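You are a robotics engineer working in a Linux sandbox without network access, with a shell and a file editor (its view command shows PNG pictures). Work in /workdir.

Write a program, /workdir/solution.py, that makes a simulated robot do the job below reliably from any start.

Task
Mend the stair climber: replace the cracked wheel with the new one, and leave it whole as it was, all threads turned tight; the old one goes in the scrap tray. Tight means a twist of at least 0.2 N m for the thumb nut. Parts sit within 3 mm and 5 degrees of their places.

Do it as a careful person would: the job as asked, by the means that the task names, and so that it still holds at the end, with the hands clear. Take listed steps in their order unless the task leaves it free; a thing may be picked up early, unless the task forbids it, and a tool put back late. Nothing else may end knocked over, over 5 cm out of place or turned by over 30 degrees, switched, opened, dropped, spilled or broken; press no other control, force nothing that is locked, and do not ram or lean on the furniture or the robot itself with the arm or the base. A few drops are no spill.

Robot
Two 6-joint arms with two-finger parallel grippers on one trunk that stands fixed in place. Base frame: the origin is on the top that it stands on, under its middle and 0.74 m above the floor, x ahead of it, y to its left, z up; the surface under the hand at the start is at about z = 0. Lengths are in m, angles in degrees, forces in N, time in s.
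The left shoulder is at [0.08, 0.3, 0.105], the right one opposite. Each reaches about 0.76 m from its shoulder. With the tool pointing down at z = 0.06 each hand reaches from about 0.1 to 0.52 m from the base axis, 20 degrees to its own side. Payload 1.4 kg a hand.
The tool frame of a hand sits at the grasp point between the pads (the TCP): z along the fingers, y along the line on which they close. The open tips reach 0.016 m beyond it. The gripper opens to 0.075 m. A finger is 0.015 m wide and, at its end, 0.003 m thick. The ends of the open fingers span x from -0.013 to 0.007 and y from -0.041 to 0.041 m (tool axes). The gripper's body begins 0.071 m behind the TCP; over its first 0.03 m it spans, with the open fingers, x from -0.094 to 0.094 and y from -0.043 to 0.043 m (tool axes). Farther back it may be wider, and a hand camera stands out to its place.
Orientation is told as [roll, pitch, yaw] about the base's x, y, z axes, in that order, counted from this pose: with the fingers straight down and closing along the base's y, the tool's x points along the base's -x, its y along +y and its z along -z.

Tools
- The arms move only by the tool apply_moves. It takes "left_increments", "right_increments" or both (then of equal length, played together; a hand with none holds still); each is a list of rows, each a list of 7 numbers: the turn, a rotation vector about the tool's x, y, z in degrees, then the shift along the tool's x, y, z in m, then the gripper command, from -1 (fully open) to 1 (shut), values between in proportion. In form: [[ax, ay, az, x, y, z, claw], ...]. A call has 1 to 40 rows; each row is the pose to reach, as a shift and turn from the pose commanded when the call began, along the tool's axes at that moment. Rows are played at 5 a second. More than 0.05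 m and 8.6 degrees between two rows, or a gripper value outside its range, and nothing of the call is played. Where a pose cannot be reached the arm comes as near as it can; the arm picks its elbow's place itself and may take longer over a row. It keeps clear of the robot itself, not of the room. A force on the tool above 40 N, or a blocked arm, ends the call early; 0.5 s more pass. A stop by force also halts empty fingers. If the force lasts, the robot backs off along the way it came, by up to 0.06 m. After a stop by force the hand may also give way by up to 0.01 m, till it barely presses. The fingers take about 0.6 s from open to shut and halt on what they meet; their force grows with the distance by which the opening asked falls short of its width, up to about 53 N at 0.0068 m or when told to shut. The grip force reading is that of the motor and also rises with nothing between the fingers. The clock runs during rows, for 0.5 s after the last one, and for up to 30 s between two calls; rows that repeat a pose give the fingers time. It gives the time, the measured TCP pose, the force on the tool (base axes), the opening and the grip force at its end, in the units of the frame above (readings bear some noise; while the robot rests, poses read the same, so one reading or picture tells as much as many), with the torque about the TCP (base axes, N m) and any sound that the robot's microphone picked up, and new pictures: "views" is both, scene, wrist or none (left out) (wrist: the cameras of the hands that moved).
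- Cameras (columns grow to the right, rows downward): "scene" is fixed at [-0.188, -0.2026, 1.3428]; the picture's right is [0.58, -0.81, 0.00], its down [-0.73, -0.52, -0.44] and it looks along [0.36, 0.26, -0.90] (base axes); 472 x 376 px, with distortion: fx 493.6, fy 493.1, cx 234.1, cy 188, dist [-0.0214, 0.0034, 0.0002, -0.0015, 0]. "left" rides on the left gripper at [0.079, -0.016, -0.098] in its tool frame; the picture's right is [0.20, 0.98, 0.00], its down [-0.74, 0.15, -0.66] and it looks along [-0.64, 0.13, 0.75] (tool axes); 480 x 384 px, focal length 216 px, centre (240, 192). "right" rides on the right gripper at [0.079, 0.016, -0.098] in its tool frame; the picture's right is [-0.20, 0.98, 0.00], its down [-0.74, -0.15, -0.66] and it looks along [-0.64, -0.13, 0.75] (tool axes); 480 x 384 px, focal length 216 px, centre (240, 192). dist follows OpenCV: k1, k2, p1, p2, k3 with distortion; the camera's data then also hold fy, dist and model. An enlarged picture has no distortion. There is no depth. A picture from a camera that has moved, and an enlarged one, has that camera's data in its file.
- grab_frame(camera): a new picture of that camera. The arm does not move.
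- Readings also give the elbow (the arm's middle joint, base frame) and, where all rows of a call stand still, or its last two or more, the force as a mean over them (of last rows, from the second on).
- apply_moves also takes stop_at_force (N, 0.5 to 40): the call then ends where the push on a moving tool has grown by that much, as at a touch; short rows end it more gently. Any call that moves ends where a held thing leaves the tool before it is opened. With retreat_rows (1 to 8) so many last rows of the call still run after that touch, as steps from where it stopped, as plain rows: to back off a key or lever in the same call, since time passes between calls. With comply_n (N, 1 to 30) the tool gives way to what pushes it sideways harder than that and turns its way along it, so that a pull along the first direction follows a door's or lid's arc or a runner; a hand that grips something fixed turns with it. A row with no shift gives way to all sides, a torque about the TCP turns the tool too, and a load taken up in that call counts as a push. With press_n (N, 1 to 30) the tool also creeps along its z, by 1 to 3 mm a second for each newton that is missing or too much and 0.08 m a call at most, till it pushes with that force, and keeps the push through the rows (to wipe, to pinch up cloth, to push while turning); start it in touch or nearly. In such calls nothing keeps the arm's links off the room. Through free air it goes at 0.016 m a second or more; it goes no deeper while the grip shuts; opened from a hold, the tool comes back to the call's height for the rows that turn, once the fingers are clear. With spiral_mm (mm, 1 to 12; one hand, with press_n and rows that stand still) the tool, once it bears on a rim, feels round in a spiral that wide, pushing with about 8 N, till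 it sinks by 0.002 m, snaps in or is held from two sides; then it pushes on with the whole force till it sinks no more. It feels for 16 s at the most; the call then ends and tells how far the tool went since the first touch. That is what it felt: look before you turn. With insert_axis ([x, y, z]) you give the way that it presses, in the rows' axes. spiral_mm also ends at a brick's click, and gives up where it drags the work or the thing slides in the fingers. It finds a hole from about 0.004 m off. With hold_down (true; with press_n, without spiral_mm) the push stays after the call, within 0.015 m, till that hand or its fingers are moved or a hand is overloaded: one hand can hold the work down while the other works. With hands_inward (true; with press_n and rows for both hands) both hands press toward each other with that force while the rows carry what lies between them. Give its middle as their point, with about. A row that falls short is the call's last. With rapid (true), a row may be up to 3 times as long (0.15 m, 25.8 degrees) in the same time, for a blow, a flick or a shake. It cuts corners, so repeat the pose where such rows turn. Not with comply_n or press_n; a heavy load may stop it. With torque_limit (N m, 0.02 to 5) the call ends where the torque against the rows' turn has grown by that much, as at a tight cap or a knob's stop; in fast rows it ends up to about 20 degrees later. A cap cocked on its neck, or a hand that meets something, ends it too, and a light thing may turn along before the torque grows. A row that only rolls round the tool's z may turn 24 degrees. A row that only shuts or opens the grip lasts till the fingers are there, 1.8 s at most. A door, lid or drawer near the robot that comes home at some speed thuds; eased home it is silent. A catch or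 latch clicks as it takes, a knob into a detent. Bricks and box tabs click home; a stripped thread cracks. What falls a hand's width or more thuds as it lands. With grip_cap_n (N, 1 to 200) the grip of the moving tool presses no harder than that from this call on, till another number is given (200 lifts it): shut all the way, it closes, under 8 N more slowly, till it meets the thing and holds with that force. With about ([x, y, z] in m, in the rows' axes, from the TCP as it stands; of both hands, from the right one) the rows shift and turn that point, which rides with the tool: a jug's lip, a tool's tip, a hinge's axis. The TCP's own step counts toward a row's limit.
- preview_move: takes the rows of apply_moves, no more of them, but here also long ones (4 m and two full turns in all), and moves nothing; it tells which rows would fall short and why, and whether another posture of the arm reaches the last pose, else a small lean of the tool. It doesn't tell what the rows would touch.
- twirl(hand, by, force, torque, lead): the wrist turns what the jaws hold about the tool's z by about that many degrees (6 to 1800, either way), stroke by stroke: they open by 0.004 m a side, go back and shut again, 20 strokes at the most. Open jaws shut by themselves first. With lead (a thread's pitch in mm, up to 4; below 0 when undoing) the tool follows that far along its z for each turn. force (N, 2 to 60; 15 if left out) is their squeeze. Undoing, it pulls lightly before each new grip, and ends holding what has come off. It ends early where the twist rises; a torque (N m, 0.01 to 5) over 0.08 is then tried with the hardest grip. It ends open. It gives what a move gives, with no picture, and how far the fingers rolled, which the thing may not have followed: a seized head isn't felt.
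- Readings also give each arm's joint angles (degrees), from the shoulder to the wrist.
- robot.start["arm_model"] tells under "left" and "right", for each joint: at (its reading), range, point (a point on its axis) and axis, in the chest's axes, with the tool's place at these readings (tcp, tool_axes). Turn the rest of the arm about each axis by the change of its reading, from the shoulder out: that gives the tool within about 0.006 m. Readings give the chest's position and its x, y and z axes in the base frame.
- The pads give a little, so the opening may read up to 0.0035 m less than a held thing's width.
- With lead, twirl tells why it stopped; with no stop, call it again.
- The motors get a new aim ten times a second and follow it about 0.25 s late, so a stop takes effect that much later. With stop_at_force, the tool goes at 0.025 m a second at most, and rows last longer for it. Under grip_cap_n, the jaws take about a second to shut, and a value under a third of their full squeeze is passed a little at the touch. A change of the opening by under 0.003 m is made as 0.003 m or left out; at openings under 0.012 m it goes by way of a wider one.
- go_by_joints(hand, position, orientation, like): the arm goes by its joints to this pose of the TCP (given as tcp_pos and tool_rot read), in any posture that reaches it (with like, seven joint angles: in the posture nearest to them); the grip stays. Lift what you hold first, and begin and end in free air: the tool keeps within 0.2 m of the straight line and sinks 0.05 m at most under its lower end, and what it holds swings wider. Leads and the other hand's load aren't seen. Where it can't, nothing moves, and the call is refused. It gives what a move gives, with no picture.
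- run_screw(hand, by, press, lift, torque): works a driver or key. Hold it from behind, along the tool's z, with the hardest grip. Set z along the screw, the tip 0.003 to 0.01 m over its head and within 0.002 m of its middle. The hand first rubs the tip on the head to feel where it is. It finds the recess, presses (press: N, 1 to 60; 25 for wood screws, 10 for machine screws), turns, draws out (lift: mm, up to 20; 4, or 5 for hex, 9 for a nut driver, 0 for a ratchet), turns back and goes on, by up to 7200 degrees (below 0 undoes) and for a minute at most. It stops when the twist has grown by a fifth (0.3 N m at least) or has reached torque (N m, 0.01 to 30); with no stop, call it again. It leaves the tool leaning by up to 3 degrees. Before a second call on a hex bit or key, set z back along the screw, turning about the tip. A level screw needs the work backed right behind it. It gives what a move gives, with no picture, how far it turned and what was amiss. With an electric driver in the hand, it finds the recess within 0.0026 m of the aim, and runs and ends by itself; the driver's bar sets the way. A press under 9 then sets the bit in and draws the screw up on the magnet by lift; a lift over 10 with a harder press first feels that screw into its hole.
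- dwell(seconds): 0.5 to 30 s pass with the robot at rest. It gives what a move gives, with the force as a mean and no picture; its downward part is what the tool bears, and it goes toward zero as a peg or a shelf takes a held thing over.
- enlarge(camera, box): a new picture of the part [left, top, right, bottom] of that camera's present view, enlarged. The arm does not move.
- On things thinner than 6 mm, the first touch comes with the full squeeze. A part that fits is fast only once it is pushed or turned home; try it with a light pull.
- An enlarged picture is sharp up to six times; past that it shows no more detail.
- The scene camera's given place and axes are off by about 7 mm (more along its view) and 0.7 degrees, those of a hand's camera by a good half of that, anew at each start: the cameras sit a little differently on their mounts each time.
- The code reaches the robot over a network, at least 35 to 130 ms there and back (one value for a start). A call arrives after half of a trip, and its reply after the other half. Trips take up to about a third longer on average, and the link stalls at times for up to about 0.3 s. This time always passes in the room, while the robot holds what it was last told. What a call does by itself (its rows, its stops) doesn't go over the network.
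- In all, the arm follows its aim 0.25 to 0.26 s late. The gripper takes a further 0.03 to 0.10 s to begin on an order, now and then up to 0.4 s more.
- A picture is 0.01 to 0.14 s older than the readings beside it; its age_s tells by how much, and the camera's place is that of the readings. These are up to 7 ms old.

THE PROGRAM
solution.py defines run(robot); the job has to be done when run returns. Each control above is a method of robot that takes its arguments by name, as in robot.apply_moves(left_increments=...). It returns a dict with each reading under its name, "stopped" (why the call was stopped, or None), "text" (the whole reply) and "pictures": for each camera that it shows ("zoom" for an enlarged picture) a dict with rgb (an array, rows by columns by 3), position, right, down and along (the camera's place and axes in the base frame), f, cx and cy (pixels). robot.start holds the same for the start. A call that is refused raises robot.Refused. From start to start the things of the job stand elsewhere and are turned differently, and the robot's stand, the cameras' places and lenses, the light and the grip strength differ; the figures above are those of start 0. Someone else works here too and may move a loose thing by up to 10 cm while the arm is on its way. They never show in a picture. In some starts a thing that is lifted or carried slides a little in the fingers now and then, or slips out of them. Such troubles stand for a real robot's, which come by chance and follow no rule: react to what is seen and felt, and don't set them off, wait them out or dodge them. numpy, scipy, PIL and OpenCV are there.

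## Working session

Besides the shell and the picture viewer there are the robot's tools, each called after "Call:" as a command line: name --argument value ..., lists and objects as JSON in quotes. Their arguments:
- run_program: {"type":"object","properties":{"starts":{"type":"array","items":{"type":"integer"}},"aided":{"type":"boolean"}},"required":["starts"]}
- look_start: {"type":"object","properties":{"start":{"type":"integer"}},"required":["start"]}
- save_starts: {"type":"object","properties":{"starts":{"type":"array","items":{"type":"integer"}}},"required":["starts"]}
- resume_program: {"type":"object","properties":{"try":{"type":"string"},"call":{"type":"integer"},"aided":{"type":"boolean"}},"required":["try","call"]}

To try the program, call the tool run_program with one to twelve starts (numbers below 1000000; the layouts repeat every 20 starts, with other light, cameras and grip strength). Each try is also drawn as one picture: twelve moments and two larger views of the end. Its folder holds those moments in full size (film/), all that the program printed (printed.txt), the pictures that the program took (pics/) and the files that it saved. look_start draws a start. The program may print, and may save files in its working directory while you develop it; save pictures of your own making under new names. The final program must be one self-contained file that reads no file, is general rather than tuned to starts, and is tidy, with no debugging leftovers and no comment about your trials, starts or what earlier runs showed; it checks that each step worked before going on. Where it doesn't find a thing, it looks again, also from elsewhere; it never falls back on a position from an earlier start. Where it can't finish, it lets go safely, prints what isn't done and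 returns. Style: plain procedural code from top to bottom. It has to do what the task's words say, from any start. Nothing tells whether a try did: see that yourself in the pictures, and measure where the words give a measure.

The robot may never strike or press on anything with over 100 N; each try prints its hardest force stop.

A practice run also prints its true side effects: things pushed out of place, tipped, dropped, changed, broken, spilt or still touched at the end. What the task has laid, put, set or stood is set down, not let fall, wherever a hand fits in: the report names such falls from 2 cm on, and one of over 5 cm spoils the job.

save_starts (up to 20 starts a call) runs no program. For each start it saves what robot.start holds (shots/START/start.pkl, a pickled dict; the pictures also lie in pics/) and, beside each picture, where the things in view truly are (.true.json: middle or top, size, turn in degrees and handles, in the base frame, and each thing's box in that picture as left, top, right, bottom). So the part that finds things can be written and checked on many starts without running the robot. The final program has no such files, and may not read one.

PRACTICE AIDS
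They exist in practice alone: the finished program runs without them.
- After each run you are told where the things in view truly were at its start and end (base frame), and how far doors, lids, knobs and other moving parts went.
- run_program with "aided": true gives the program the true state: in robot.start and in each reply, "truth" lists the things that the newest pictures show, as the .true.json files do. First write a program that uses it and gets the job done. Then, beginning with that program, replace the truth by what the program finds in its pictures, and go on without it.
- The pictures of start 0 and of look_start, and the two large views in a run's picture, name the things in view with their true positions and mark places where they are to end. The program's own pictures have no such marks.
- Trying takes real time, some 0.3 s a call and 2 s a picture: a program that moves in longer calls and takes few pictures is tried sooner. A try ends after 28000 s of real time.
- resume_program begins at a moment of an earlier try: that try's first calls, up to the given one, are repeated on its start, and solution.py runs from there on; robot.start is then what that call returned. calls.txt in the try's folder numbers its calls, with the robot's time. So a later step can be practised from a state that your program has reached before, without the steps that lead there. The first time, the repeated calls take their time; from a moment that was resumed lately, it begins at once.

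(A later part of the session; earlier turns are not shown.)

View /workdir/m.png

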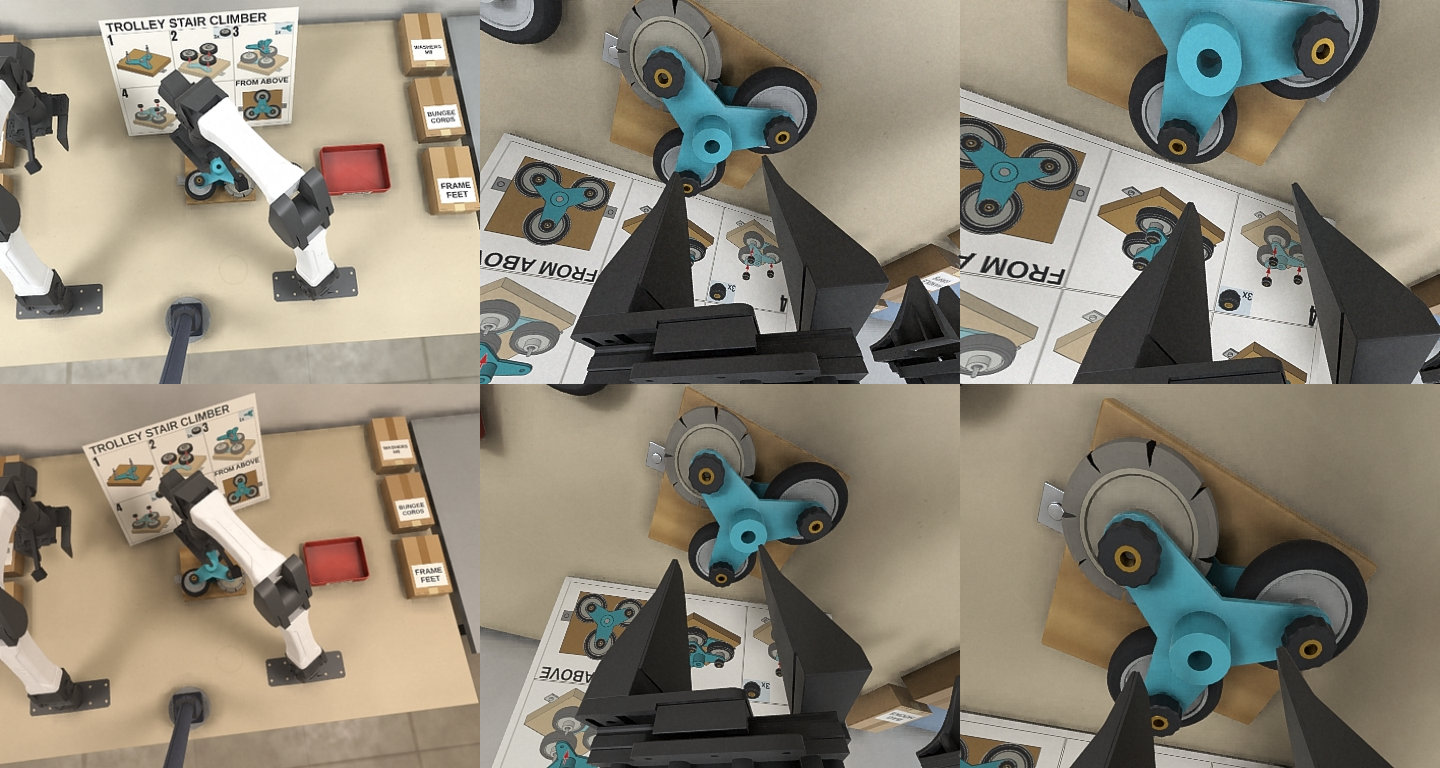

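```bash
cd /workdir && wc -l src/*.py && cat build.sh && cat src/a_head.py src/b_shapes.py src/c_vision.py
```

```text
  149 src/a_head.py
  196 src/b_shapes.py
  249 src/c_vision.py
  216 src/d_arm.py
  165 src/e_sense.py
  212 src/f_bench.py
  264 src/g_handle.py
  148 src/h_nuts.py
  137 src/i_job.py
  119 src/z_dev.py
 1855 total
#!/bin/bash
# usage: build.sh [experiment.py]  (dev build)
cd /workdir
python3 - "$@" <<'P'
import sys,glob
parts=sorted(glob.glob('src/[a-y]_*.py'))
if sys.argv[1:]!=['final']: parts+=['src/z_dev.py']+sys.argv[1:]
open('solution.py','w').write('\n\n'.join(open(p).read().rstrip('\n')+'\n' for p in parts))
P
python3 -m py_compile solution.py
"""Mend the stair climber: change its cracked wheel and close it up again.

Poses are 4 x 4 matrices. The arm's readings are off by millimetres and degrees, so the hand's
camera measures each part by fitting its outline, and the arm is steered by those measurements.
"""
import cv2
import numpy as np
from scipy.ndimage import distance_transform_edt, map_coordinates
from scipy.spatial import ConvexHull
from scipy.spatial.transform import Rotation

# The climber (m). Its frame lies on the bench under its middle, x toward the front axle.
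# A part's frame lies in the middle of its foot.
AXLE_CIRCLE = 0.054
WHEEL_SEAT, PLATE_SEAT, NUT_SEAT, STUD_TOP = 0.025, 0.066, 0.071, 0.080
THREAD_PITCH, THREAD_LENGTH = 0.001, 0.006
TIGHT = 0.45  # N m beyond the wrist's own friction; the task asks for 0.2

# The edges that the cameras see.
BOARD = {"back": -0.0649, "front": 0.0849, "side": 0.085, "top": 0.0182, "foot": 0.001}
STAR = {"corner": 0.0232, "side": 0.014, "end": 0.0138, "top": 0.0044, "foot": 0.0006,
        "hole": 0.0057, "boss": 0.0269, "lower": 0.0197}
WHEEL = {"rim": 0.02805, "rim height": 0.0305, "bore": 0.00575, "hub": 0.0396}
TYRE = [(radius, 0.02 + side * height) for radius, height in ((0.038, 0.004), (0.0372, 0.0077), (0.0346, 0.0108))
        for side in (-1, 1)]
NUT = {"ring": 0.00546, "lower ring": 0.0052, "height": 0.0149, "radius": 0.01245, "lobe": 0.00036, "top": 0.0138, "foot": 0.0036}
NUT_BODY = [(0.0092, 0.0), (0.0128, 0.0036), (0.0128, 0.0138), (0.0113, 0.0149)]
TRAY = {"length": 0.16, "width": 0.12, "rim": 0.035, "floor": 0.004}
LEAFLET = {"nearest": 0.125, "slope": 0.6}

# For each kind of part: its size, its width where it is gripped, the TCP's height over its foot,
# the height of what shows where it lies, and the tilts (degrees) at which it may lie after a fall.
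KINDS = {"nut": {"radius": 0.014, "height": 0.015, "width": 0.0245, "grip": 0.020, "mark": 0.010, "tilts": (25, 90, 180)},
         "plate": {"radius": 0.068, "height": 0.027, "width": 0.029, "grip": 0.025, "mark": 0.005, "tilts": (18, 36)},
         "wheel": {"radius": 0.038, "height": 0.040, "width": 0.023, "grip": 0.0475, "mark": 0.036, "tilts": (25, 50, 80)},
         "tray": {"radius": 0.1, "height": 0.035, "mark": 0.025, "tilts": ()}}

# The hand and the arm.
TIP, PADS = 0.016, 0.012  # the fingers' ends, and where they grip, lie this far beyond the TCP
WRIST = np.array([0.0, 0.0, -0.2])
FULL_OPENING, FINGER_ROOM = 0.075, 0.018
MOST_PITCH = 36.0  # degrees; with more, the gripper's body would meet the bench
ASKEW = 4.5  # degrees by which a part may sit tilted in the fingers when it is put on
JOINTS = [0, 1, 3, 4, 5, 6]  # of the seven joint readings, the ones that exist
LAG = np.array([0.4, 0.9, 0.8, 0.65, 0.6, 0.55])  # degrees by which friction holds each joint back
LEAST_BEND = 38.0  # degrees; with a straighter elbow the arm no longer follows its rows well
DOWN = np.diag([-1.0, 1.0, -1.0])
UP = np.array([0.0, 0.0, 1.0])

# Picture channels; each outline names the one that is higher inside it than outside.
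LIGHT, DARK, TEAL, WOOD, WARM, RED, GREY = range(7)


class Trouble(Exception):
    """A step can't be finished."""


class Slipped(Exception):
    """The held part has left the fingers."""


# ---------------------------------------------------------------- geometry

def pose(position=(0, 0, 0), rotation=None):
    T = np.eye(4)
    T[:3, 3] = position
    if rotation is not None:
        T[:3, :3] = rotation
    return T


def turn(vector):
    """Rotation matrix of a rotation vector in radians."""
    return cv2.Rodrigues(np.asarray(vector, float))[0]


def turn_vector(rotation):
    return Rotation.from_matrix(rotation).as_rotvec()


def level(position, yaw=0.0):
    return pose(position, turn(UP * np.radians(yaw)))


def unit(vector):
    return vector / (np.linalg.norm(vector, axis=-1, keepdims=True) + 1e-12)


def toward(yaw):
    return np.array([np.cos(np.radians(yaw)), np.sin(np.radians(yaw)), 0.0])


def hand_down(position, yaw):
    return level(position, yaw) @ pose(rotation=DOWN)


def raised(T, height):
    return pose((0, 0, height)) @ T


def pitched(angle):
    """A turn of the tool about the line on which the fingertips close."""
    return pose(UP * PADS) @ pose(rotation=turn((0, np.radians(angle), 0))) @ pose(-UP * PADS)


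def inverse(T):
    return pose(-T[:3, :3].T @ T[:3, 3], T[:3, :3].T)


def carry(T, points):
    return np.asarray(points) @ T[:3, :3].T + T[:3, 3]


def difference(A, B):
    """Shift and turn, in base axes, that take pose B to pose A."""
    return np.r_[A[:3, 3] - B[:3, 3], turn_vector(A[:3, :3] @ B[:3, :3].T)]


def nudged(T, step):
    return pose(T[:3, 3] + step[:3], turn(step[3:]) @ T[:3, :3])


def spun(T, angle):
    return nudged(T, np.r_[0, 0, 0, UP * np.radians(angle)])


def heading(T):
    return np.degrees(np.arctan2(-T[0, 1], T[1, 1]))


def lean(T, direction=UP):
    """The angle between a pose's z and a direction."""
    return np.degrees(np.arccos(np.clip(T[:3, 2] @ direction, -1, 1)))


def pitch_along(grasp):
    """By how much the tool has to pitch to point down the axis of a part that lies so in its frame."""
    return np.degrees(np.arctan2(-grasp[0, 2], -grasp[2, 2]))


def wrapped(angle, period=360.0):
    return (angle + period / 2) % period - period / 2


def distance(a, b):
    return float(np.hypot(a[0] - b[0], a[1] - b[1]))


AXLES = [toward(120 * k) * AXLE_CIRCLE for k in range(3)]
# ---------------------------------------------------------------- outlines of the parts
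# An outline is an array with a row for each point: place, tangent, outward normal, channel.
# Solids are upright cylinders: x, y, radius, foot, top.

def circle(centre, radius, channel, count):
    angle = (np.arange(count) + 0.5) * 2 * np.pi / count
    out = np.c_[np.cos(angle), np.sin(angle), np.zeros(count)]
    return np.c_[centre + radius * out, np.cross(UP, out), out, np.full(count, channel)]


def segment(a, b, channel, count, out=None):
    a, b = np.asarray(a, float), np.asarray(b, float)
    along = unit(b - a)
    out = np.cross(along, UP) if out is None else out
    share = (np.arange(count)[:, None] + 0.5) / count
    return np.c_[a + share * (b - a), np.tile(np.r_[along, out, channel], (count, 1))]


def silhouette(profile, sides, eye, channel):
    """The outline of the convex body that a profile of (radius, height) sweeps round the z axis."""
    points = np.array([toward(360 * k / sides) * radius + UP * height for radius, height in profile for k in range(sides)])
    middle = points.mean(0)
    axes = np.linalg.svd([middle - eye])[2]
    local = (points - eye) @ axes.T
    flat = local[:, 1:] / np.abs(local[:, :1])
    ring = ConvexHull(flat).vertices
    ring = np.r_[ring, ring[0]]
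    run = np.r_[0, np.cumsum(np.linalg.norm(np.diff(flat[ring], axis=0), axis=1))]
    stations = (np.arange(40) + 0.5) * run[-1] / 40
    before, at, after = (np.column_stack([np.interp(stations + shift * run[-1], run, points[ring, k], period=run[-1])
                                          for k in range(3)]) for shift in (-0.01, 0, 0.01))
    return np.c_[at, unit(after - before), unit(at - middle), np.full(len(at), channel)]


def placed(outline, T):
    R = T[:3, :3].T
    return np.c_[carry(T, outline[:, :3]), outline[:, 3:6] @ R, outline[:, 6:9] @ R, outline[:, 9]]


def with_walls(outline, eye, foot):
    """Where a wall faces the eye, the silhouette runs along its foot."""
    facing = ((eye - outline[:, :3]) * outline[:, 6:9]).sum(1) > 0
    outline = outline.copy()
    outline[facing, 2] = foot
    return outline


def in_sight(outline, eye, solids):
    """The points of an outline that no solid hides from the eye."""
    if not len(solids):
        return outline
    solids = np.asarray(solids)
    points, rays = outline[:, None, :3], (eye - outline[:, :3])[:, None]
    enter = np.clip((solids[:, 3] - points[..., 2]) / rays[..., 2], 0, 1)
    leave = np.clip((solids[:, 4] - points[..., 2]) / rays[..., 2], 0, 1)
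    offset = solids[:, :2] - points[..., :2]
    share = (offset * rays[..., :2]).sum(-1) / ((rays[..., :2] ** 2).sum(-1) + 1e-12)
    gap = np.linalg.norm(offset - np.clip(share, enter, leave)[..., None] * rays[..., :2], axis=-1)
    hidden = (gap < solids[:, 2]) & (solids[:, 4] > points[..., 2] + 0.0015)
    return outline[~hidden.any(1)]


def solids_of(kind, T):
    x, y, foot = T[:3, 3]
    if lean(T) > 8:
        radius, height = KINDS[kind]["radius"], KINDS[kind]["height"]
        x, y, z = carry(T, UP * height / 2)
        half = abs(T[2, 2]) * height / 2 + np.hypot(*T[:2, 2]) * radius
        return [[x, y, np.hypot(radius, height / 2), z - half, z + half]]
    if kind == "nut":
        return [[x, y, 0.0137, foot, foot + 0.015]]
    if kind == "wheel":
        return [[x, y, 0.039, foot + 0.008, foot + 0.030], [x, y, 0.013, foot, foot + 0.040]]
    if kind == "tray":
        return [[*point[:2], 0.008, foot, foot + TRAY["rim"]] for point in carry(T, tray_outline(UP)[:, :3])]
    arms = [[*carry(T, axle * t)[:2], 0.0235 - 0.009 * t, foot, foot + 0.005]
            for axle in AXLES for t in np.linspace(0.15, 1, 6)]
    return arms + [[x, y, 0.016, foot, foot + 0.027]]


def star_outline(top):
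    corner, side = toward(-60) * STAR["corner"] + UP * top, np.array([AXLE_CIRCLE, -STAR["side"], top])
    mirror = np.array([1, -1, 1])
    end = circle(AXLES[0] + UP * top, STAR["end"], TEAL, 24)
    arm = np.vstack([segment(corner, side, TEAL, 12), end[end[:, 6] > 0.2],
                     segment(side * mirror, corner * mirror, TEAL, 12)])
    return np.vstack([placed(arm, level((0, 0, 0), 120 * k)) for k in range(3)])


def plate_outline(eye):
    rim = in_sight(with_walls(star_outline(STAR["top"]), eye, STAR["foot"]), eye, [[0, 0, 0.016, 0, STAR["boss"]]])
    return np.vstack([rim, circle(UP * STAR["boss"], STAR["hole"], DARK, 20)])


def rim_outline(eye):
    return in_sight(circle(UP * WHEEL["rim height"], WHEEL["rim"], LIGHT, 48), eye, [[0, 0, 0.013, 0, WHEEL["hub"]]])


def wheel_outline(eye):
    return np.vstack([rim_outline(eye), circle(UP * WHEEL["hub"], WHEEL["bore"], DARK, 16), silhouette(TYRE, 36, eye, GREY)])


def ring_outline(eye):
    """The nut's brass ring, on the face that is turned to the eye."""
    return circle(UP * NUT["height"], NUT["ring"], WARM, 24) if eye[2] > 0 else circle(0, NUT["lower ring"], WARM, 24)


def nut_outline(eye):
    """The brass ring and the silhouette of the twelve lobes."""
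    steepness = abs(unit(eye)[2])
    if steepness < 0.45:
        return np.vstack([silhouette(NUT_BODY, 12, eye, DARK)] + [ring_outline(eye)] * bool(steepness > 0.3))
    near, far = (NUT["top"], NUT["foot"]) if eye[2] > 0 else (NUT["foot"], NUT["top"])
    lobes = circle(UP * near, 1.0, DARK, 96)
    angle = np.arctan2(lobes[:, 1], lobes[:, 0])[:, None]
    along, out = lobes[:, 3:6].copy(), lobes[:, 6:9].copy()
    slope = -12 * NUT["lobe"] * np.sin(12 * angle) / NUT["radius"]
    lobes[:, :2] *= NUT["radius"] + NUT["lobe"] * np.cos(12 * angle)
    lobes[:, 3:9] = np.c_[along + slope * out, out - slope * along]
    facing = out[:, :2] @ eye[:2] - NUT["radius"]
    lobes[facing > 0, 2] = far
    return np.vstack([ring_outline(eye), lobes[abs(facing) > 0.45 * np.hypot(*eye[:2])]])


def tray_outline(eye):
    x, y = TRAY["length"] / 2, TRAY["width"] / 2
    corners = np.array([(-x, -y, TRAY["rim"]), (x, -y, TRAY["rim"]), (x, y, TRAY["rim"]), (-x, y, TRAY["rim"])])
    return with_walls(np.vstack([segment(corners[k - 1], corners[k], RED, 24)[2:-2] for k in range(4)]), eye, 0.0)


LOOSE_OUTLINES = {"nut": nut_outline, "wheel": wheel_outline, "plate": plate_outline, "tray": tray_outline}
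MOUNTED_OUTLINES = {"nut": ring_outline, "wheel": rim_outline, "plate": plate_outline}


def mounted(job):
    return [part for part in job["parts"] if part["place"] == "climber"]


def climber_solids(job, but=None):
    studs = [[*axle[:2], 0.005, 0.02, STUD_TOP] for axle in AXLES]
    return studs + [solid for part in mounted(job) if part is not but for solid in solids_of(part["kind"], part["seat"])]


def climber_outline(eye, job):
    """The outline of the board and of the parts that sit in their seats now."""
    corners = [(BOARD[end], side * BOARD["side"], BOARD["top"])
               for end, side in (("back", -1), ("front", -1), ("front", 1), ("back", 1))]
    base = with_walls(np.vstack([segment(corners[k - 1], corners[k], WOOD, 20) for k in range(4)]), eye, BOARD["foot"])
    if job["plate"]["place"] != "climber":
        star = with_walls(star_outline(STAR["top"]), eye, STAR["foot"])
        base = np.vstack([base, placed(star, pose(UP * STAR["lower"]))])
    pieces = [in_sight(base, eye, climber_solids(job))]
    for part in mounted(job):
        if part["seated"]:
            own = MOUNTED_OUTLINES[part["kind"]](carry(inverse(part["seat"]), eye))
            pieces.append(in_sight(placed(own, part["seat"]), eye, climber_solids(job, but=part)))
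    return np.vstack(pieces)


def finger_outline(opening):
    """The silhouette of the fingertips, in the tool's frame."""
    parts = []
    for side in (1, -1):
        def at(x, thick, z):
            return np.array([x, side * (opening / 2 + thick), z])
        outward = np.array([0.0, side, 0.0])
        parts += [segment(at(0.0057, 0.0031, 0.0143), at(0.0057, 0.0072, -0.008), DARK, 14, outward),
                  segment(at(0.0057, 0.0088, -0.0135), at(0.0057, 0.0135, -0.025), DARK, 8, outward),
                  segment(at(0.0057, 0.0012, 0.0167), at(0.0057, 0.0023, 0.0167), DARK, 5, UP),
                  segment(at(0.0045, 0, 0.016), at(-0.0042, 0, 0.016), DARK, 8, -outward)]
    return np.vstack(parts)


def finger_hulls(opening):
    """Convex pieces that make up the fingers and their rail, in the tool's frame."""
    sections = [(0.017, -0.006, 0.003), (-0.010, -0.025, 0.008), (-0.054, -0.05, 0.026), (-0.08, -0.09, 0.03)]
    hulls = []
    for side in (1, -1):
        slices = [[(x, side * (opening / 2 + t), z) for x in (0.006, back) for t in (0, thick)]
                  for z, back, thick in sections]
        hulls += [np.array(a + b) for a, b in zip(slices, slices[1:])]
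    hulls.append(np.array([(x, y, z) for x in (-0.09, -0.004) for y in (-0.06, 0.06) for z in (-0.058, -0.09)]))
    return hulls


def hull_of(solid):
    x, y, radius, foot, top = solid
    return np.vstack([circle(np.array([x, y, z]), radius * 1.04, 0, 12)[:, :3] for z in (foot, top)])


def hand_points(opening):
    """Points over the underside of the fingers, the gripper's body and the camera, in the tool's frame."""
    fingers = np.vstack([hull[:4] + share * (hull[4:] - hull[:4]) for hull in finger_hulls(opening)[:-1] for share in (0, 0.5)])
    fingers[fingers[:, 0] < 0, 0] -= 0.007
    body = [(x, y, -0.058 if x < 0 else -0.071) for x in np.linspace(-0.094, 0.094, 9) for y in (-0.05, -0.02, 0.02, 0.05)]
    return np.vstack([fingers, body])
# ---------------------------------------------------------------- pictures

def make_view(picture, camera=None):
    """A picture with its channels; camera is its pose, if not the one that it came with."""
    rgb = cv2.GaussianBlur(np.asarray(picture["rgb"], np.float32), (0, 0), 0.8)
    r, g, b = rgb.transpose(2, 0, 1)
    light = (r + g + b) / 3
    return {"rgb": rgb, "channels": np.stack([light, -light, (g + b) / 2 - r, r - b, r, 200 * (r - g) / (r + 20), b - 1.7 * r]),
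            "camera": camera_pose(picture) if camera is None else camera,
            "f": picture["f"], "centre": np.array([picture["cx"], picture["cy"]]) - 0.5,
            "k1": picture["dist"][0] if "dist" in picture else 0.0,
            "open": np.ones(light.shape, np.uint8)}


def camera_pose(picture):
    axes = np.array([picture["right"], picture["down"], picture["along"]], float).T
    return pose(picture["position"], Rotation.from_matrix(axes).as_matrix())


def project(view, points):
    local = (np.asarray(points) - view["camera"][:3, 3]) @ view["camera"][:3, :3]
    flat = local[..., :2] / np.maximum(local[..., 2:], 1e-3)
    if view["k1"]:
        flat = flat * (1 + view["k1"] * np.minimum((flat ** 2).sum(-1, keepdims=True), 1.0))
    return view["centre"] + view["f"] * flat


def covered(view, hulls, margin):
    """The view without what these convex bodies hide."""
    mask = view["open"].copy()
    for hull in hulls:
        corners = cv2.convexHull(np.clip(project(view, hull), -5000, 5000).astype(np.int32))
        cv2.fillConvexPoly(mask, corners, 0)
        cv2.polylines(mask, [corners], True, 0, max(1, int(2 * margin * view["f"] / 0.12)))
    return dict(view, open=mask)


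def is_open(view, pixels):
    height, width = view["open"].shape
    u, v = np.round(pixels).astype(int).T
    inside = (u > 3) & (u < width - 4) & (v > 3) & (v < height - 4)
    return inside & (view["open"][np.clip(v, 0, height - 1), np.clip(u, 0, width - 1)] > 0)


def trace(view, shape, T):
    """The shape's outline as the view shows it: points, pixels, normals in the picture, channels."""
    outline = placed(shape(carry(inverse(T), view["camera"][:3, 3])), T)
    outline = outline[is_open(view, project(view, outline[:, :3]))]
    points = outline[:, :3]
    pixels = project(view, points)
    along = project(view, points + 1e-4 * outline[:, 3:6]) - pixels
    normals = np.c_[along[:, 1], -along[:, 0]] / (np.linalg.norm(along, axis=1, keepdims=True) + 1e-12)
    outward = project(view, points + 1e-4 * outline[:, 6:9]) - pixels
    return points, pixels, normals * np.sign((outward * normals).sum(1, keepdims=True)), outline[:, 9]


def edge_offsets(view, pixels, normals, channels, reach):
    """How far along each normal the picture's edge lies, and whether there is one."""
    steps = np.arange(-reach - 2, reach + 3)
    sideways = np.array([-1.5, 0, 1.5])[:, None] * normals[:, None, None, ::-1] * [1, -1]
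    grid = pixels[:, None, None] + steps[:, None, None] * normals[:, None, None] + sideways
    layer = np.broadcast_to(channels[:, None, None], grid.shape[:3])
    profile = map_coordinates(view["channels"], [layer, grid[..., 1], grid[..., 0]], order=1, mode="nearest").mean(2)
    fall = (profile[:, :-2] - profile[:, 2:]) / 2
    best = 1 + np.argmax(fall[:, 1:-1] * np.exp(-0.5 * (steps[2:-2] / reach) ** 2), axis=1)
    before, peak, after = (fall[np.arange(len(best)), best + k] for k in (-1, 0, 1))
    offset = steps[1:-1][best] + 0.5 * (before - after) / np.minimum(before - 2 * peak + after, -1e-6)
    return offset, (peak > 2.5) & (peak >= before) & (peak >= after)


def slide_to_edges(view, shape, T, span):
    """Shifts the pose across the view, by up to span (m), to where the outline meets most edges."""
    _, pixels, normals, channels = trace(view, shape, T)
    if len(pixels) < 10:
        return T
    depth = (T[:3, 3] - view["camera"][:3, 3]) @ view["camera"][:3, 2]
    scale = view["f"] / depth
    step = max(1.5, span * scale / 16)
    soft = np.stack([cv2.GaussianBlur(c, (0, 0), 0.6 * step) for c in view["channels"]])
    line = np.arange(-16, 17) * step
    line = line[abs(line) <= span * scale + 0.01]
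    shifts = np.stack(np.meshgrid(line, line), -1).reshape(-1, 2)
    height, width = view["open"].shape

    def level_at(offset):
        at = np.round(pixels + offset * normals + shifts[:, None]).astype(int)
        return soft[channels.astype(int), np.clip(at[..., 1], 0, height - 1), np.clip(at[..., 0], 0, width - 1)]

    best = shifts[np.argmax(np.tanh((level_at(-step) - level_at(step)) / 20).mean(1))]
    return pose(view["camera"][:3, :2] @ best / scale) @ T


def fit_pose(view, shape, guess, spread, span, shown=0.4):
    """Fits a shape's pose to the edges in the view.

    spread is how far the guess may be off: three lengths (m) and three angles (degrees), in the
    shape's axes. Returns the pose and its support: the share of the outline in view
    that lies on edges, counted as if at least the share given by shown were in view.
    """
    axes, camera = np.kron(np.eye(2), guess[:3, :3]), view["camera"]
    prior = axes @ np.diag(1 / np.r_[spread[:3], np.radians(spread[3:])] ** 2) @ axes.T
    T = slide_to_edges(view, shape, guess, span) if span else guess
    widths = [0.01, 0.007, 0.005, 0.0035, 0.0025, 0.0016, 0.001, 0.0007, 0.0005, 0.0005]
    for width in [w for w in widths if w <= max(0.0035, 0.6 * max(spread[:3]))]:
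        points, pixels, normals, channels = trace(view, shape, T)
        if len(points) < 8:
            return guess, 0.0
        depth = (points - camera[:3, 3]) @ camera[:3, 2]
        reach = int(np.clip(round(width * view["f"] / np.median(depth)), 2, 200))
        offsets, found = edge_offsets(view, pixels, normals, channels, reach)
        inward = -(normals * (pixels - view["centre"])).sum(1) / view["f"]
        slope = np.c_[normals, inward] @ camera[:3, :3].T * (view["f"] / depth)[:, None]
        rows, offsets, step = np.c_[slope, np.cross(points - T[:3, 3], slope)][found], offsets[found], np.zeros(6)
        for _ in range(4):
            left = offsets - rows @ step
            weight = (abs(left) < reach) / (reach ** 2 / 4 + 4 * left ** 2)
            step = np.linalg.solve(rows.T @ (rows * weight[:, None]) + prior,
                                   rows.T @ (weight * offsets) + prior @ difference(guess, T))
        T = nudged(T, step)
    whole = len(shape(carry(inverse(T), camera[:3, 3])))
    return T, float((abs(offsets - rows @ step) < reach / 2).sum() / max(len(points), shown * whole))


def best_fit(view, shape, guess, spread, span, enough):
    """Fits from the guess and, till the support is enough, from guesses around it: pose, support."""
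    axes = np.kron(np.eye(2), guess[:3, :3])
    size = np.r_[spread[:3], np.radians(spread[3:])]
    changes = [np.zeros(6)] + [sign * np.eye(6)[k] for k in (2, 3, 4, 5) for sign in (1, -1)]
    best = (guess, 0.0)
    for change in changes:
        T, support = fit_pose(view, shape, nudged(guess, axes @ (0.7 * change * size)), spread, span)
        if support > best[1]:
            best = (T, support)
        if support > enough:
            break
    return best


# ---------------------------------------------------------------- finding things on the bench

def ground_grid(centre, half, pitch):
    line = np.arange(-half, half + pitch / 2, pitch)
    return np.stack(np.meshgrid(centre[0] + line, centre[1] + line, indexing="ij"), -1)


def from_above(view, grid, height):
    """The picture laid onto a level plane, and where on it the picture shows something."""
    points = np.concatenate([grid, np.full(grid.shape[:2] + (1,), height)], -1)
    pixels = np.clip(project(view, points), -1e4, 1e4).astype(np.float32)
    rgb = cv2.remap(view["rgb"], pixels[..., 0], pixels[..., 1], cv2.INTER_LINEAR)
    shown = cv2.remap(view["open"], pixels[..., 0], pixels[..., 1], cv2.INTER_NEAREST) > 0
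    ahead = (points - view["camera"][:3, 3]) @ view["camera"][:3, 2] > 0.02
    return rgb, shown & ahead


def colour_at(view, points):
    pixels = project(view, points)
    return np.stack([map_coordinates(view["rgb"][..., k], pixels.T[::-1], order=1, mode="nearest")
                     for k in range(3)], -1)


def tealness(rgb):
    return ((rgb[..., 1] + rgb[..., 2]) / 2 - rgb[..., 0]) / (rgb.mean(-1) + 15)


def redness(rgb):
    return (rgb[..., 0] - rgb[..., 1] - np.abs(rgb[..., 1] - rgb[..., 2])) / (rgb[..., 0] + 20)


def peaks(score, grid, gap, least):
    """The best places of a score map, best first, as cells of the grid."""
    score, found = score.copy(), []
    while len(found) < 8 and score.max() > least:
        cell = np.unravel_index(np.argmax(score), score.shape)
        found.append(cell)
        score[np.linalg.norm(grid - grid[cell], axis=-1) < gap] = -np.inf
    return found


def find_stars(view, centre, half, foot):
    """Where a star plate with its foot at this height may lie, best first."""
    pitch = 0.002
    grid = ground_grid(centre, half, pitch)
    rgb, shown = from_above(view, grid, foot + 0.005)
    teal = (np.clip((tealness(rgb) - 0.15) / 0.2, 0, 1) * shown).astype(np.float32)
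    scores, yaws = [], np.arange(-60, 60, 4)
    for yaw in yaws:
        corners = carry(level((0, 0, 0), yaw), star_outline(0)[:, :3])[:, 1::-1]
        inside = cv2.fillPoly(np.zeros((85, 85), np.float32), [np.round(corners / pitch + 42).astype(np.int32)], 1)
        around = cv2.dilate(inside, np.ones((11, 11))) - inside
        scores.append(cv2.filter2D(teal, -1, inside / inside.sum() - around / around.sum(),
                                   borderType=cv2.BORDER_CONSTANT))
    best = np.argmax(scores, axis=0)
    return [level((*grid[cell], foot), yaws[best[cell]]) for cell in peaks(np.max(scores, axis=0), grid, 0.06, 0.4)]


def find_rings(view, centre, half, height, light, dark, channel, least):
    """Where the picture is lighter at one radius than at another all round, best first."""
    pitch = min(abs(light - dark) / 4, 0.002)
    grid = ground_grid(centre, half, pitch)
    rgb, shown = from_above(view, grid, height)
    value = np.log(10 + (rgb[..., 0] if channel == WARM else rgb.mean(-1)))
    contrasts = []
    for angle in np.arange(16) * np.pi / 8:
        shifts = [-np.round(np.array([np.cos(angle), np.sin(angle)]) * r / pitch).astype(int) for r in (light, dark)]
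        both = np.roll(shown, shifts[0], (0, 1)) & np.roll(shown, shifts[1], (0, 1))
        contrasts.append(both * np.clip(np.roll(value, shifts[0], (0, 1)) - np.roll(value, shifts[1], (0, 1)), -1, 0.9))
    score = np.sort(contrasts, axis=0)[2:10].mean(0)
    return [level((*grid[cell], 0)) for cell in peaks(score, grid, 2 * max(light, dark), least)]


def find_tray(view, centre, half):
    """The middle of the largest patch of red, if that is large enough."""
    pitch = 0.003
    grid = ground_grid(centre, half, pitch)
    rgb, shown = from_above(view, grid, 0.025)
    red = cv2.morphologyEx(((redness(rgb) > 0.3) & shown).astype(np.uint8), cv2.MORPH_OPEN, np.ones((3, 3)))
    count, labels, stats, _ = cv2.connectedComponentsWithStats(red)
    if count < 2 or stats[1:, cv2.CC_STAT_AREA].max() * pitch ** 2 < 0.002:
        return []
    cells = grid[labels == 1 + np.argmax(stats[1:, cv2.CC_STAT_AREA])]
    middle, (width, length), angle = cv2.minAreaRect(cells.astype(np.float32))
    return [level((*middle, 0), angle + (90 if length > width else 0) + across) for across in (0, 90)]


def find_parts(view, kind, centre, half, foot):
    """Where a thing of this kind may lie with its foot at about this height, best first."""
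    if kind == "tray":
        return find_tray(view, centre, half)
    if kind == "plate":
        return find_stars(view, centre, half, foot)
    # A wheel shows its rim within the tyre and the bore in its hub, a nut its brass ring and its dark body.
    rings = {"wheel": [(0.03, 0.024, 0.032, LIGHT, 0.4), (0.04, 0.009, 0.002, WARM, 0.45)],
             "nut": [(0.015, 0.0044, 0.009, WARM, 0.3), (0.01, 0.021, 0.003, LIGHT, 0.55)]}[kind]
    return [raised(T, foot) for height, *ring in rings for T in find_rings(view, centre, half, foot + height, *ring)]


def bare_bench(view, grid):
    """Where the view shows the bench's own colour, and where it shows anything at all."""
    rgb, shown = from_above(view, grid, 0.0)
    light = rgb.mean(-1) + 1
    hue = rgb / light[..., None]
    warm = shown & (hue[..., 0] - hue[..., 2] > 0.08) & (redness(rgb) < 0.1)
    if warm.sum() < 20:
        return np.zeros_like(shown), shown
    like = np.linalg.norm(hue - np.median(hue[warm], axis=0), axis=-1) < 0.085
    return shown & like & (light > 0.45 * np.median(light[warm])), shown
```

```bash
cd /workdir && cat src/d_arm.py src/e_sense.py
```

```text
# ---------------------------------------------------------------- moving an arm
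# An arm keeps q (its joint readings), aim (the joints last commanded) and offset (what has to be
# added to q to get where the tool truly is).

def make_arm(robot, side):
    model, chest = robot.start["arm_model"][side], np.array(robot.start["chest position"])
    axes = np.array(model["axis"], float)[JOINTS]
    arm = {"robot": robot, "side": side, "at": np.array(model["at"], float)[JOINTS],
           "range": np.array(model["range"], float)[JOINTS], "points": np.array(model["point"])[JOINTS] + chest,
           "axes": axes / np.linalg.norm(axes, axis=1, keepdims=True),
           "tool_at": pose(model["tcp"] + chest, Rotation.from_matrix(np.transpose(model["tool_axes"])).as_matrix()),
           "offset": np.zeros(6), "claw": -1.0, "held": None, "grasp": None, "calibrated": False}
    arm["range"][2, 0] = LEAST_BEND
    read(arm, robot.start)
    picture = robot.start["pictures"][side]
    arm["mount"] = inverse(forward(arm, arm["q"])[0]) @ camera_pose(picture)
    arm["lens"] = make_view(picture, np.eye(4))
    arm["aim"], arm["rest"] = arm["q"], arm["q"]
    return arm


def forward(arm, q):
    """The tool's pose at these joint angles, and how it changes with each degree of them."""
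    T, points, axes = np.eye(4), [], []
    for point, axis, angle in zip(arm["points"], arm["axes"], np.radians(q - arm["at"])):
        points.append(carry(T, point))
        axes.append(T[:3, :3] @ axis)
        rotation = turn(axis * angle)
        T = T @ pose(point - rotation @ point, rotation)
    T = T @ arm["tool_at"]
    return T, np.radians(np.c_[np.cross(axes, T[:3, 3] - points), axes]).T


def bearing(arm, position):
    """The direction in which the arm stretches to get there."""
    return np.degrees(np.arctan2(position[1] - arm["points"][0, 1], position[0] - arm["points"][0, 0]))


def stretch(arm, position):
    return distance(position, arm["points"][0])


def roll(arm, T):
    """A tool pose's yaw, counted on from the bearing as the wrist has to turn."""
    return bearing(arm, T[:3, 3]) + wrapped(heading(T) - bearing(arm, T[:3, 3]))


def solve(arm, T, seed=None):
    """The joint angles for a pose, or None."""
    facing, senses = bearing(arm, T[:3, 3]), np.sign(arm["axes"][:, 2])
    q = np.r_[facing * senses[0], arm["at"][1:5], (roll(arm, T) - facing) * senses[5]] if seed is None else seed
    for _ in range(25):
        reached, slopes = forward(arm, q)
        miss = difference(T, reached)
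        if np.abs(miss).max() < 1e-6:
            return q
        step = np.linalg.solve(slopes.T @ slopes + 1e-10 * np.eye(6), slopes.T @ miss)
        q = q + step * min(1.0, 30 / np.abs(step).max())
    return None


def room(arm, q):
    """Degrees left to the nearest end of a joint."""
    return -np.inf if q is None else min((q - arm["range"][:, 0]).min(), (arm["range"][:, 1] - q).min())


def joints_for(arm, T, seed=None):
    """The readings at which the tool truly has this pose, or None."""
    q = solve(arm, T, seed)
    return None if q is None else q - arm["offset"]


def leaning(arm, T, angle):
    """The pose with the fingers leant away from the shoulder, about their ends."""
    ends = pose(UP * PADS)
    return nudged(T @ ends, np.r_[0, 0, 0, np.radians(angle) * toward(bearing(arm, T[:3, 3]) - 90)]) @ inverse(ends)


def eased(arm, T, seed=None):
    """The joints for a pose, leaning the hand as little as the arm requires."""
    def joints(angle):
        return joints_for(arm, leaning(arm, T, angle), seed)

    least = next((angle for angle in range(0, 49, 4) if room(arm, joints(angle)) > 2), None)
    if least is None:
        raise Trouble("a place is out of the arm's reach")
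    for step in (2, 1, 0.5, 0.25, 0.12, 0.06):
        if least > 0 and room(arm, joints(least - step)) > 2:
            least -= step
    return joints(least)


def tool(arm):
    return forward(arm, arm["q"] + arm["offset"])[0]


def read(arm, reply):
    side = arm["side"]
    rotation = Rotation.from_euler("xyz", reply[side + "_tool_rot"], degrees=True).as_matrix() @ DOWN
    coarse = np.array(reply[side + "_joint angles"], float)[JOINTS]
    fine = solve(arm, pose(reply[side + "_tcp_pos"], rotation), coarse)
    arm["q"] = coarse if fine is None else fine
    arm["opening"] = reply[side + "_width"]
    arm["reply"] = reply


def increments(arm, joints):
    """The rows that take the tool from its commanded pose through the poses at these joints."""
    steps = [inverse(forward(arm, arm["aim"])[0]) @ forward(arm, q)[0] for q in joints]
    return {arm["side"] + "_increments":
            [np.r_[np.degrees(turn_vector(T[:3, :3])), T[:3, 3], arm["claw"]].round(6).tolist() for T in steps]}


def command(arm, aims, opening=None, **options):
    """Sets the fingers, if told to, and plays these joint aims. Returns why the move was stopped, if it was."""
    if opening is not None:
        arm["claw"] = float(np.clip(1 - 2 * opening / FULL_OPENING, -1, 1))
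        aims = [arm["aim"]] + list(aims)
    longest_turn = 24 if options.get("rapid") else 7.5
    rows = [arm["aim"]]
    for aim in aims:
        step = difference(forward(arm, aim)[0], forward(arm, rows[-1])[0])
        count = int(max(np.linalg.norm(step[:3]) / 0.04, np.degrees(np.linalg.norm(step[3:])) / longest_turn)) + 1
        rows += list(np.linspace(rows[-1], aim, count + 1)[1:])
    for first in range(1, len(rows), 40):
        reply = arm["robot"].apply_moves(**increments(arm, rows[first:first + 40]), **options)
        read(arm, reply)
        arm["aim"] = rows[first:first + 40][-1]
        if reply["stopped"] or (fell_short(arm) and np.abs(arm["aim"] - arm["q"]).max() > 8):
            arm["aim"] = arm["q"]
        if arm["held"] and arm["opening"] < KINDS[arm["held"]["kind"]]["width"] - 0.008:
            raise Slipped
        if reply["stopped"]:
            return reply["stopped"]
    return None


def fell_short(arm):
    return "out of reach" in arm["reply"]["text"]


def bears(arm):
    """Whether the tool meets more force than the joints' friction accounts for."""
    return np.linalg.norm(arm["reply"][arm["side"] + "_force"]) > 15


def correct_aim(arm, miss):
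    """What a joint misses in free air shows how far its aim is off."""
    if not fell_short(arm) and not bears(arm):
        arm["aim"] = arm["aim"] + miss


def follow(arm, path, free=True, **options):
    """Leads the joints along a path, each aim ahead of it by what friction holds back."""
    steps = np.diff([arm["q"]] + list(path), axis=0)
    moving = np.abs(steps).sum(0) > 0.12
    aims = list(path + LAG * np.sign(steps) * moving)
    stopped = command(arm, aims + aims[-1:] * 2, **options)
    if free and not stopped:
        steady = (abs(np.sign(steps[-3:]).sum(0)) == 3) & (abs(steps[-3:].sum(0)) > 0.8)
        correct_aim(arm, steady * np.clip(0.6 * (arm["q"] - path[-1]), -1, 1))
    return stopped


def line(arm, start, end, pace):
    """The joints along a straight way between two poses, bent round the shoulder and rolling as the wrist allows."""
    first, last = roll(arm, start), roll(arm, end)
    step = difference(spun(end, first - last), start)
    count = int(max(np.linalg.norm(step[:3]) / pace, np.hypot(last - first, np.degrees(np.linalg.norm(step[3:]))) / 7)) + 1
    nearest, path = min(stretch(arm, start[:3, 3]), stretch(arm, end[:3, 3]), 0.2), [None]
    for share in np.arange(1, count + 1) / count:
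        T = spun(nudged(start, share * step), share * (last - first))
        T[:3, 3] += max(0.0, nearest - stretch(arm, T[:3, 3])) * toward(bearing(arm, T[:3, 3]))
        path.append(eased(arm, T, path[-1]))
    return path[1:]


def clears_body(arm, T):
    """Whether the arm gets down to this pose, and a little beyond, without meeting the robot's own body."""
    if stretch(arm, T[:3, 3]) > 0.22 and np.hypot(*T[:2, 3]) > 0.25:
        return True
    beyond = pose(-0.006 * (toward(bearing(arm, T[:3, 3])) + UP)) @ T
    path = line(arm, tool(arm), raised(T, 0.08), 0.05)[-39:] + [eased(arm, beyond)]
    return "body" not in arm["robot"].preview_move(**increments(arm, path))["text"]


def move(arm, T, pace=0.02, **options):
    return follow(arm, line(arm, tool(arm), T, pace), **options)


def settle(arm, T, tolerance=0.0006, tries=4):
    """Brings the tool to a pose in free air, from above, with all play taken up for a descent."""
    goal = eased(arm, T)
    slopes = forward(arm, goal)[1]
    sinking = np.linalg.solve(slopes, [0, 0, -0.012, 0, 0, 0])
    sinking = np.where(np.abs(sinking) > 0.25, np.sign(sinking) * np.maximum(np.abs(sinking), 0.9), 0.0)
    for _ in range(tries):
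        sideways = (sinking == 0) * (np.abs(goal - arm["q"]) > 0.06)
        back = goal - sinking - 0.9 * sideways
        back = np.clip(back, arm["range"][:, 0] + 1, arm["range"][:, 1] - 1)
        away = np.sign(back - arm["q"]) * (back != goal)
        ramp = [back + share * (goal - back) + LAG * np.sign(goal - back) for share in (0.25, 0.5, 0.75, 1, 1, 1, 1)]
        command(arm, [back + LAG * away] * 3 + ramp)
        correct_aim(arm, (back != goal) * np.clip(arm["q"] - goal, -3, 3))
        miss = slopes @ (arm["q"] - goal)
        if np.linalg.norm(miss[:2]) < tolerance and np.linalg.norm(np.r_[miss[2], 0.1 * miss[3:]]) < 2.5 * tolerance:
            break


def grip(arm, opening, **options):
    command(arm, [], opening, **options)


def relax(arm):
    """Takes the push off whatever the tool bears on."""
    command(arm, [(arm["aim"] + arm["q"]) / 2, arm["q"], arm["q"]])
# ---------------------------------------------------------------- looking

def around(T, radius, foot, top):
    return carry(T, np.vstack([circle(UP * z, radius, 0, 12)[:, :3] for z in (foot, top)]))


def enlarged(robot, camera, whole, points):
    """A new picture of that part of a camera's view in which these points lie, or of all of it."""
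    low, high = np.zeros(2), np.array(whole["open"].shape[::-1], float)
    if points is not None:
        pixels = np.clip(project(whole, points), low, high)
        size = np.clip((np.ptp(pixels, axis=0) / high).max() * 1.1, 0.18, 1) * high
        low = np.clip((pixels.min(0) + pixels.max(0) - size) / 2, low, high - size)
        high = low + size
    reply = robot.enlarge(camera=camera, box=[int(round(v)) for v in (*low, *high)])
    return make_view(reply["pictures"]["zoom"], whole["camera"])


def scene_view(job, points=None):
    return enlarged(job["robot"], "scene", job["scene"], points)


def hand_view(arm, points=None):
    """A view from the hand's camera with the fingers masked."""
    view = enlarged(arm["robot"], arm["side"], dict(arm["lens"], camera=tool(arm) @ arm["mount"]), points)
    if arm["calibrated"]:
        view = covered(view, [carry(tool(arm), hull) for hull in finger_hulls(arm["opening"])], 0.0012)
    return view


def past_load(arm, view):
    """The view with what the hand holds masked too."""
    if not arm["held"]:
        return view
    return covered(view, [hull_of(solid) for solid in solids_of(arm["held"]["kind"], tool(arm) @ arm["grasp"])], 0.0015)


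def calibrate_camera(arm):
    """Finds how the camera sits on the hand from where it sees the fingertips."""
    grip(arm, 0.05)
    outline, T = finger_outline(arm["opening"]), tool(arm)
    view = hand_view(arm, around(T, 0.042, -0.025, 0.02))
    seen, support = best_fit(view, lambda eye: outline, T, [0.005] * 3 + [0.4] * 3, 0.012, 0.85)
    if support > 0.7:
        arm["mount"], arm["calibrated"] = inverse(seen) @ view["camera"], True
    return arm["calibrated"]


def offsets_for(arm, climber, seen):
    """The joint offsets at which the climber, seen at one pose, would be seen at the other."""
    return solve(arm, climber @ inverse(seen) @ tool(arm), arm["q"]) - arm["q"]


def align(arm, job):
    """Corrects the arm's offsets by a look at the climber."""
    view = past_load(arm, hand_view(arm, around(job["climber"], 0.095, 0.02, 0.07)))
    for shift, angle, span in ((0.004, 1.5, 0.008), (0.012, 4, 0.025), (0.02, 5, 0.05)):
        seen, support = best_fit(view, lambda eye: climber_outline(eye, job), job["climber"],
                                 [shift] * 3 + [angle] * 3, span, 0.65)
        if support > 0.5:
            arm["offset"] = offsets_for(arm, job["climber"], seen)
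            return True
    return False


def recognise_climber(view, job):
    """The whole climber's pose in a view that is only roughly placed, or None."""
    for star in find_stars(view, job["climber"][:2, 3], 0.08, PLATE_SEAT)[:2]:
        plate, _ = best_fit(view, plate_outline, star, [0.012] * 3 + [4] * 3, 0.006, 0.75)
        fits = [best_fit(view, lambda eye: climber_outline(eye, job), plate @ level(-UP * PLATE_SEAT, 120 * k),
                         [0.006] * 3 + [3] * 3, 0.0, 0.7) for k in range(3)]
        seen, support = max(fits, key=lambda fit: fit[1])
        if support > 0.6:
            return seen
    return None


def tyre_brightness(view, job, climber, wheel):
    tyre = placed(circle(UP * 0.029, 0.0335, 0, 60), wheel["seat"])
    points = carry(climber, in_sight(tyre, carry(inverse(climber), view["camera"][:3, 3]), climber_solids(job))[:, :3])
    points = points[is_open(view, project(view, points))]
    return np.median(colour_at(view, points).mean(1)) if len(points) > 8 else np.nan


def survey_climber(arm, job):
    """Measures the climber's place and tells the cracked wheel, with its pale worn tyre, from the black ones."""
    view = hand_view(arm, around(job["climber"], 0.12, 0.02, 0.07))
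    seen = recognise_climber(view, job)
    if seen is None:
        return False

    def offsets(place):
        return offsets_for(arm, level((*place[:2], 0), place[2]), seen)

    # Of the level places on the bench, take the one that needs the least joint offsets.
    place, steps = np.array([*seen[:2, 3], heading(seen)]), np.diag([0.001, 0.001, 0.2])
    slopes = np.array([offsets(place + step) - offsets(place) for step in steps]).T
    place = place - steps @ np.linalg.lstsq(slopes, offsets(place), rcond=None)[0]
    job["climber"], arm["offset"] = level((*place[:2], 0), place[2]), offsets(place)
    tyres = np.array([tyre_brightness(view, job, seen, wheel) for wheel in job["wheels"]])
    if np.isnan(tyres).any() or tyres.max() < 1.4 * np.median(tyres):
        return False
    job["cracked"] = job["wheels"][int(np.argmax(tyres))]
    job["cracked"]["name"] = "cracked wheel"
    return True


def spread_of(kind, shift, tilt):
    spin = {"nut": 12, "plate": 8, "tray": 8, "wheel": 0.1}[kind]
    return [shift, shift, 0.004, 1.5, 1.5, spin] if kind == "tray" else [shift] * 3 + [tilt, tilt, spin]


def fit_part(view, kind, guess, shift, span):
    """The pose of a loose or held part near the guess, or None."""
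    shape, spread = LOOSE_OUTLINES[kind], spread_of(kind, shift, 1.5)
    seen, support = best_fit(view, shape, guess, spread, span, 0.7)
    if kind == "nut" and support < 0.85:
        overturned, backing = best_fit(view, shape, seen @ pose(UP * NUT["height"], DOWN), spread, 0.004, 0.7)
        if backing > support + 0.1:
            seen, support = overturned, backing
    return seen if support > 0.5 else None


def fit_fallen(view, kind, guess):
    """Yields (support, pose) for each way in which a part may lie near the guess."""
    mark = pose(UP * KINDS[kind]["mark"])
    for tilt, yaw in [(0, 0)] + [(tilt, yaw) for tilt in KINDS[kind]["tilts"] for yaw in range(0, 360, 45)]:
        tilted = guess @ mark @ pose(rotation=turn(np.radians(tilt) * toward(yaw))) @ inverse(mark)
        spread = spread_of(kind, 0.012, 12 if tilt % 180 else 1.5)
        seen, support = fit_pose(view, LOOSE_OUTLINES[kind], tilted, spread, 0.4 * KINDS[kind]["radius"], shown=0.75)
        yield support - 0.05 * bool(tilt % 90), seen


def view_of(arm, kind, T, margin):
    return past_load(arm, hand_view(arm, around(T, KINDS[kind]["radius"] + margin, 0, KINDS[kind]["height"])))


def see(arm, job, part):
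    """Measures where a part is from the hand above it. False if it isn't where it was thought to be."""
    if part["place"] == "climber":
        part["pose"] = job["climber"] @ part["seat"]
        return align(arm, job)
    span = max(0.018, 0.35 * KINDS[part["kind"]]["radius"])
    seen = fit_part(view_of(arm, part["kind"], part["pose"], span), part["kind"], part["pose"], span / 3, span)
    if seen is not None:
        part["pose"] = seen
    return seen is not None


def see_grasp(arm):
    """Measures how the held part sits in the fingers."""
    kind, guess = arm["held"]["kind"], tool(arm) @ arm["grasp"]
    view = hand_view(arm, around(guess, KINDS[kind]["radius"] + 0.004, 0, KINDS[kind]["height"]))
    seen = fit_part(view, kind, guess, 0.003, 0.006)
    if seen is not None:
        arm["grasp"] = inverse(tool(arm)) @ seen
    return seen is not None


def nut_height(arm, job, nut, guess):
    """How far a nut on its stud stands over its seat, or None if it isn't seen there."""
    T = raised(job["climber"] @ nut["seat"], guess)
    view = hand_view(arm, around(T, 0.018, 0, 0.015))
    seen, support = best_fit(view, ring_outline, T, [0.0002, 0.0002, 0.003, 0.1, 0.1, 0.1], 0.0, 0.7)
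    return seen[2, 3] - NUT_SEAT if support > 0.5 else None
```

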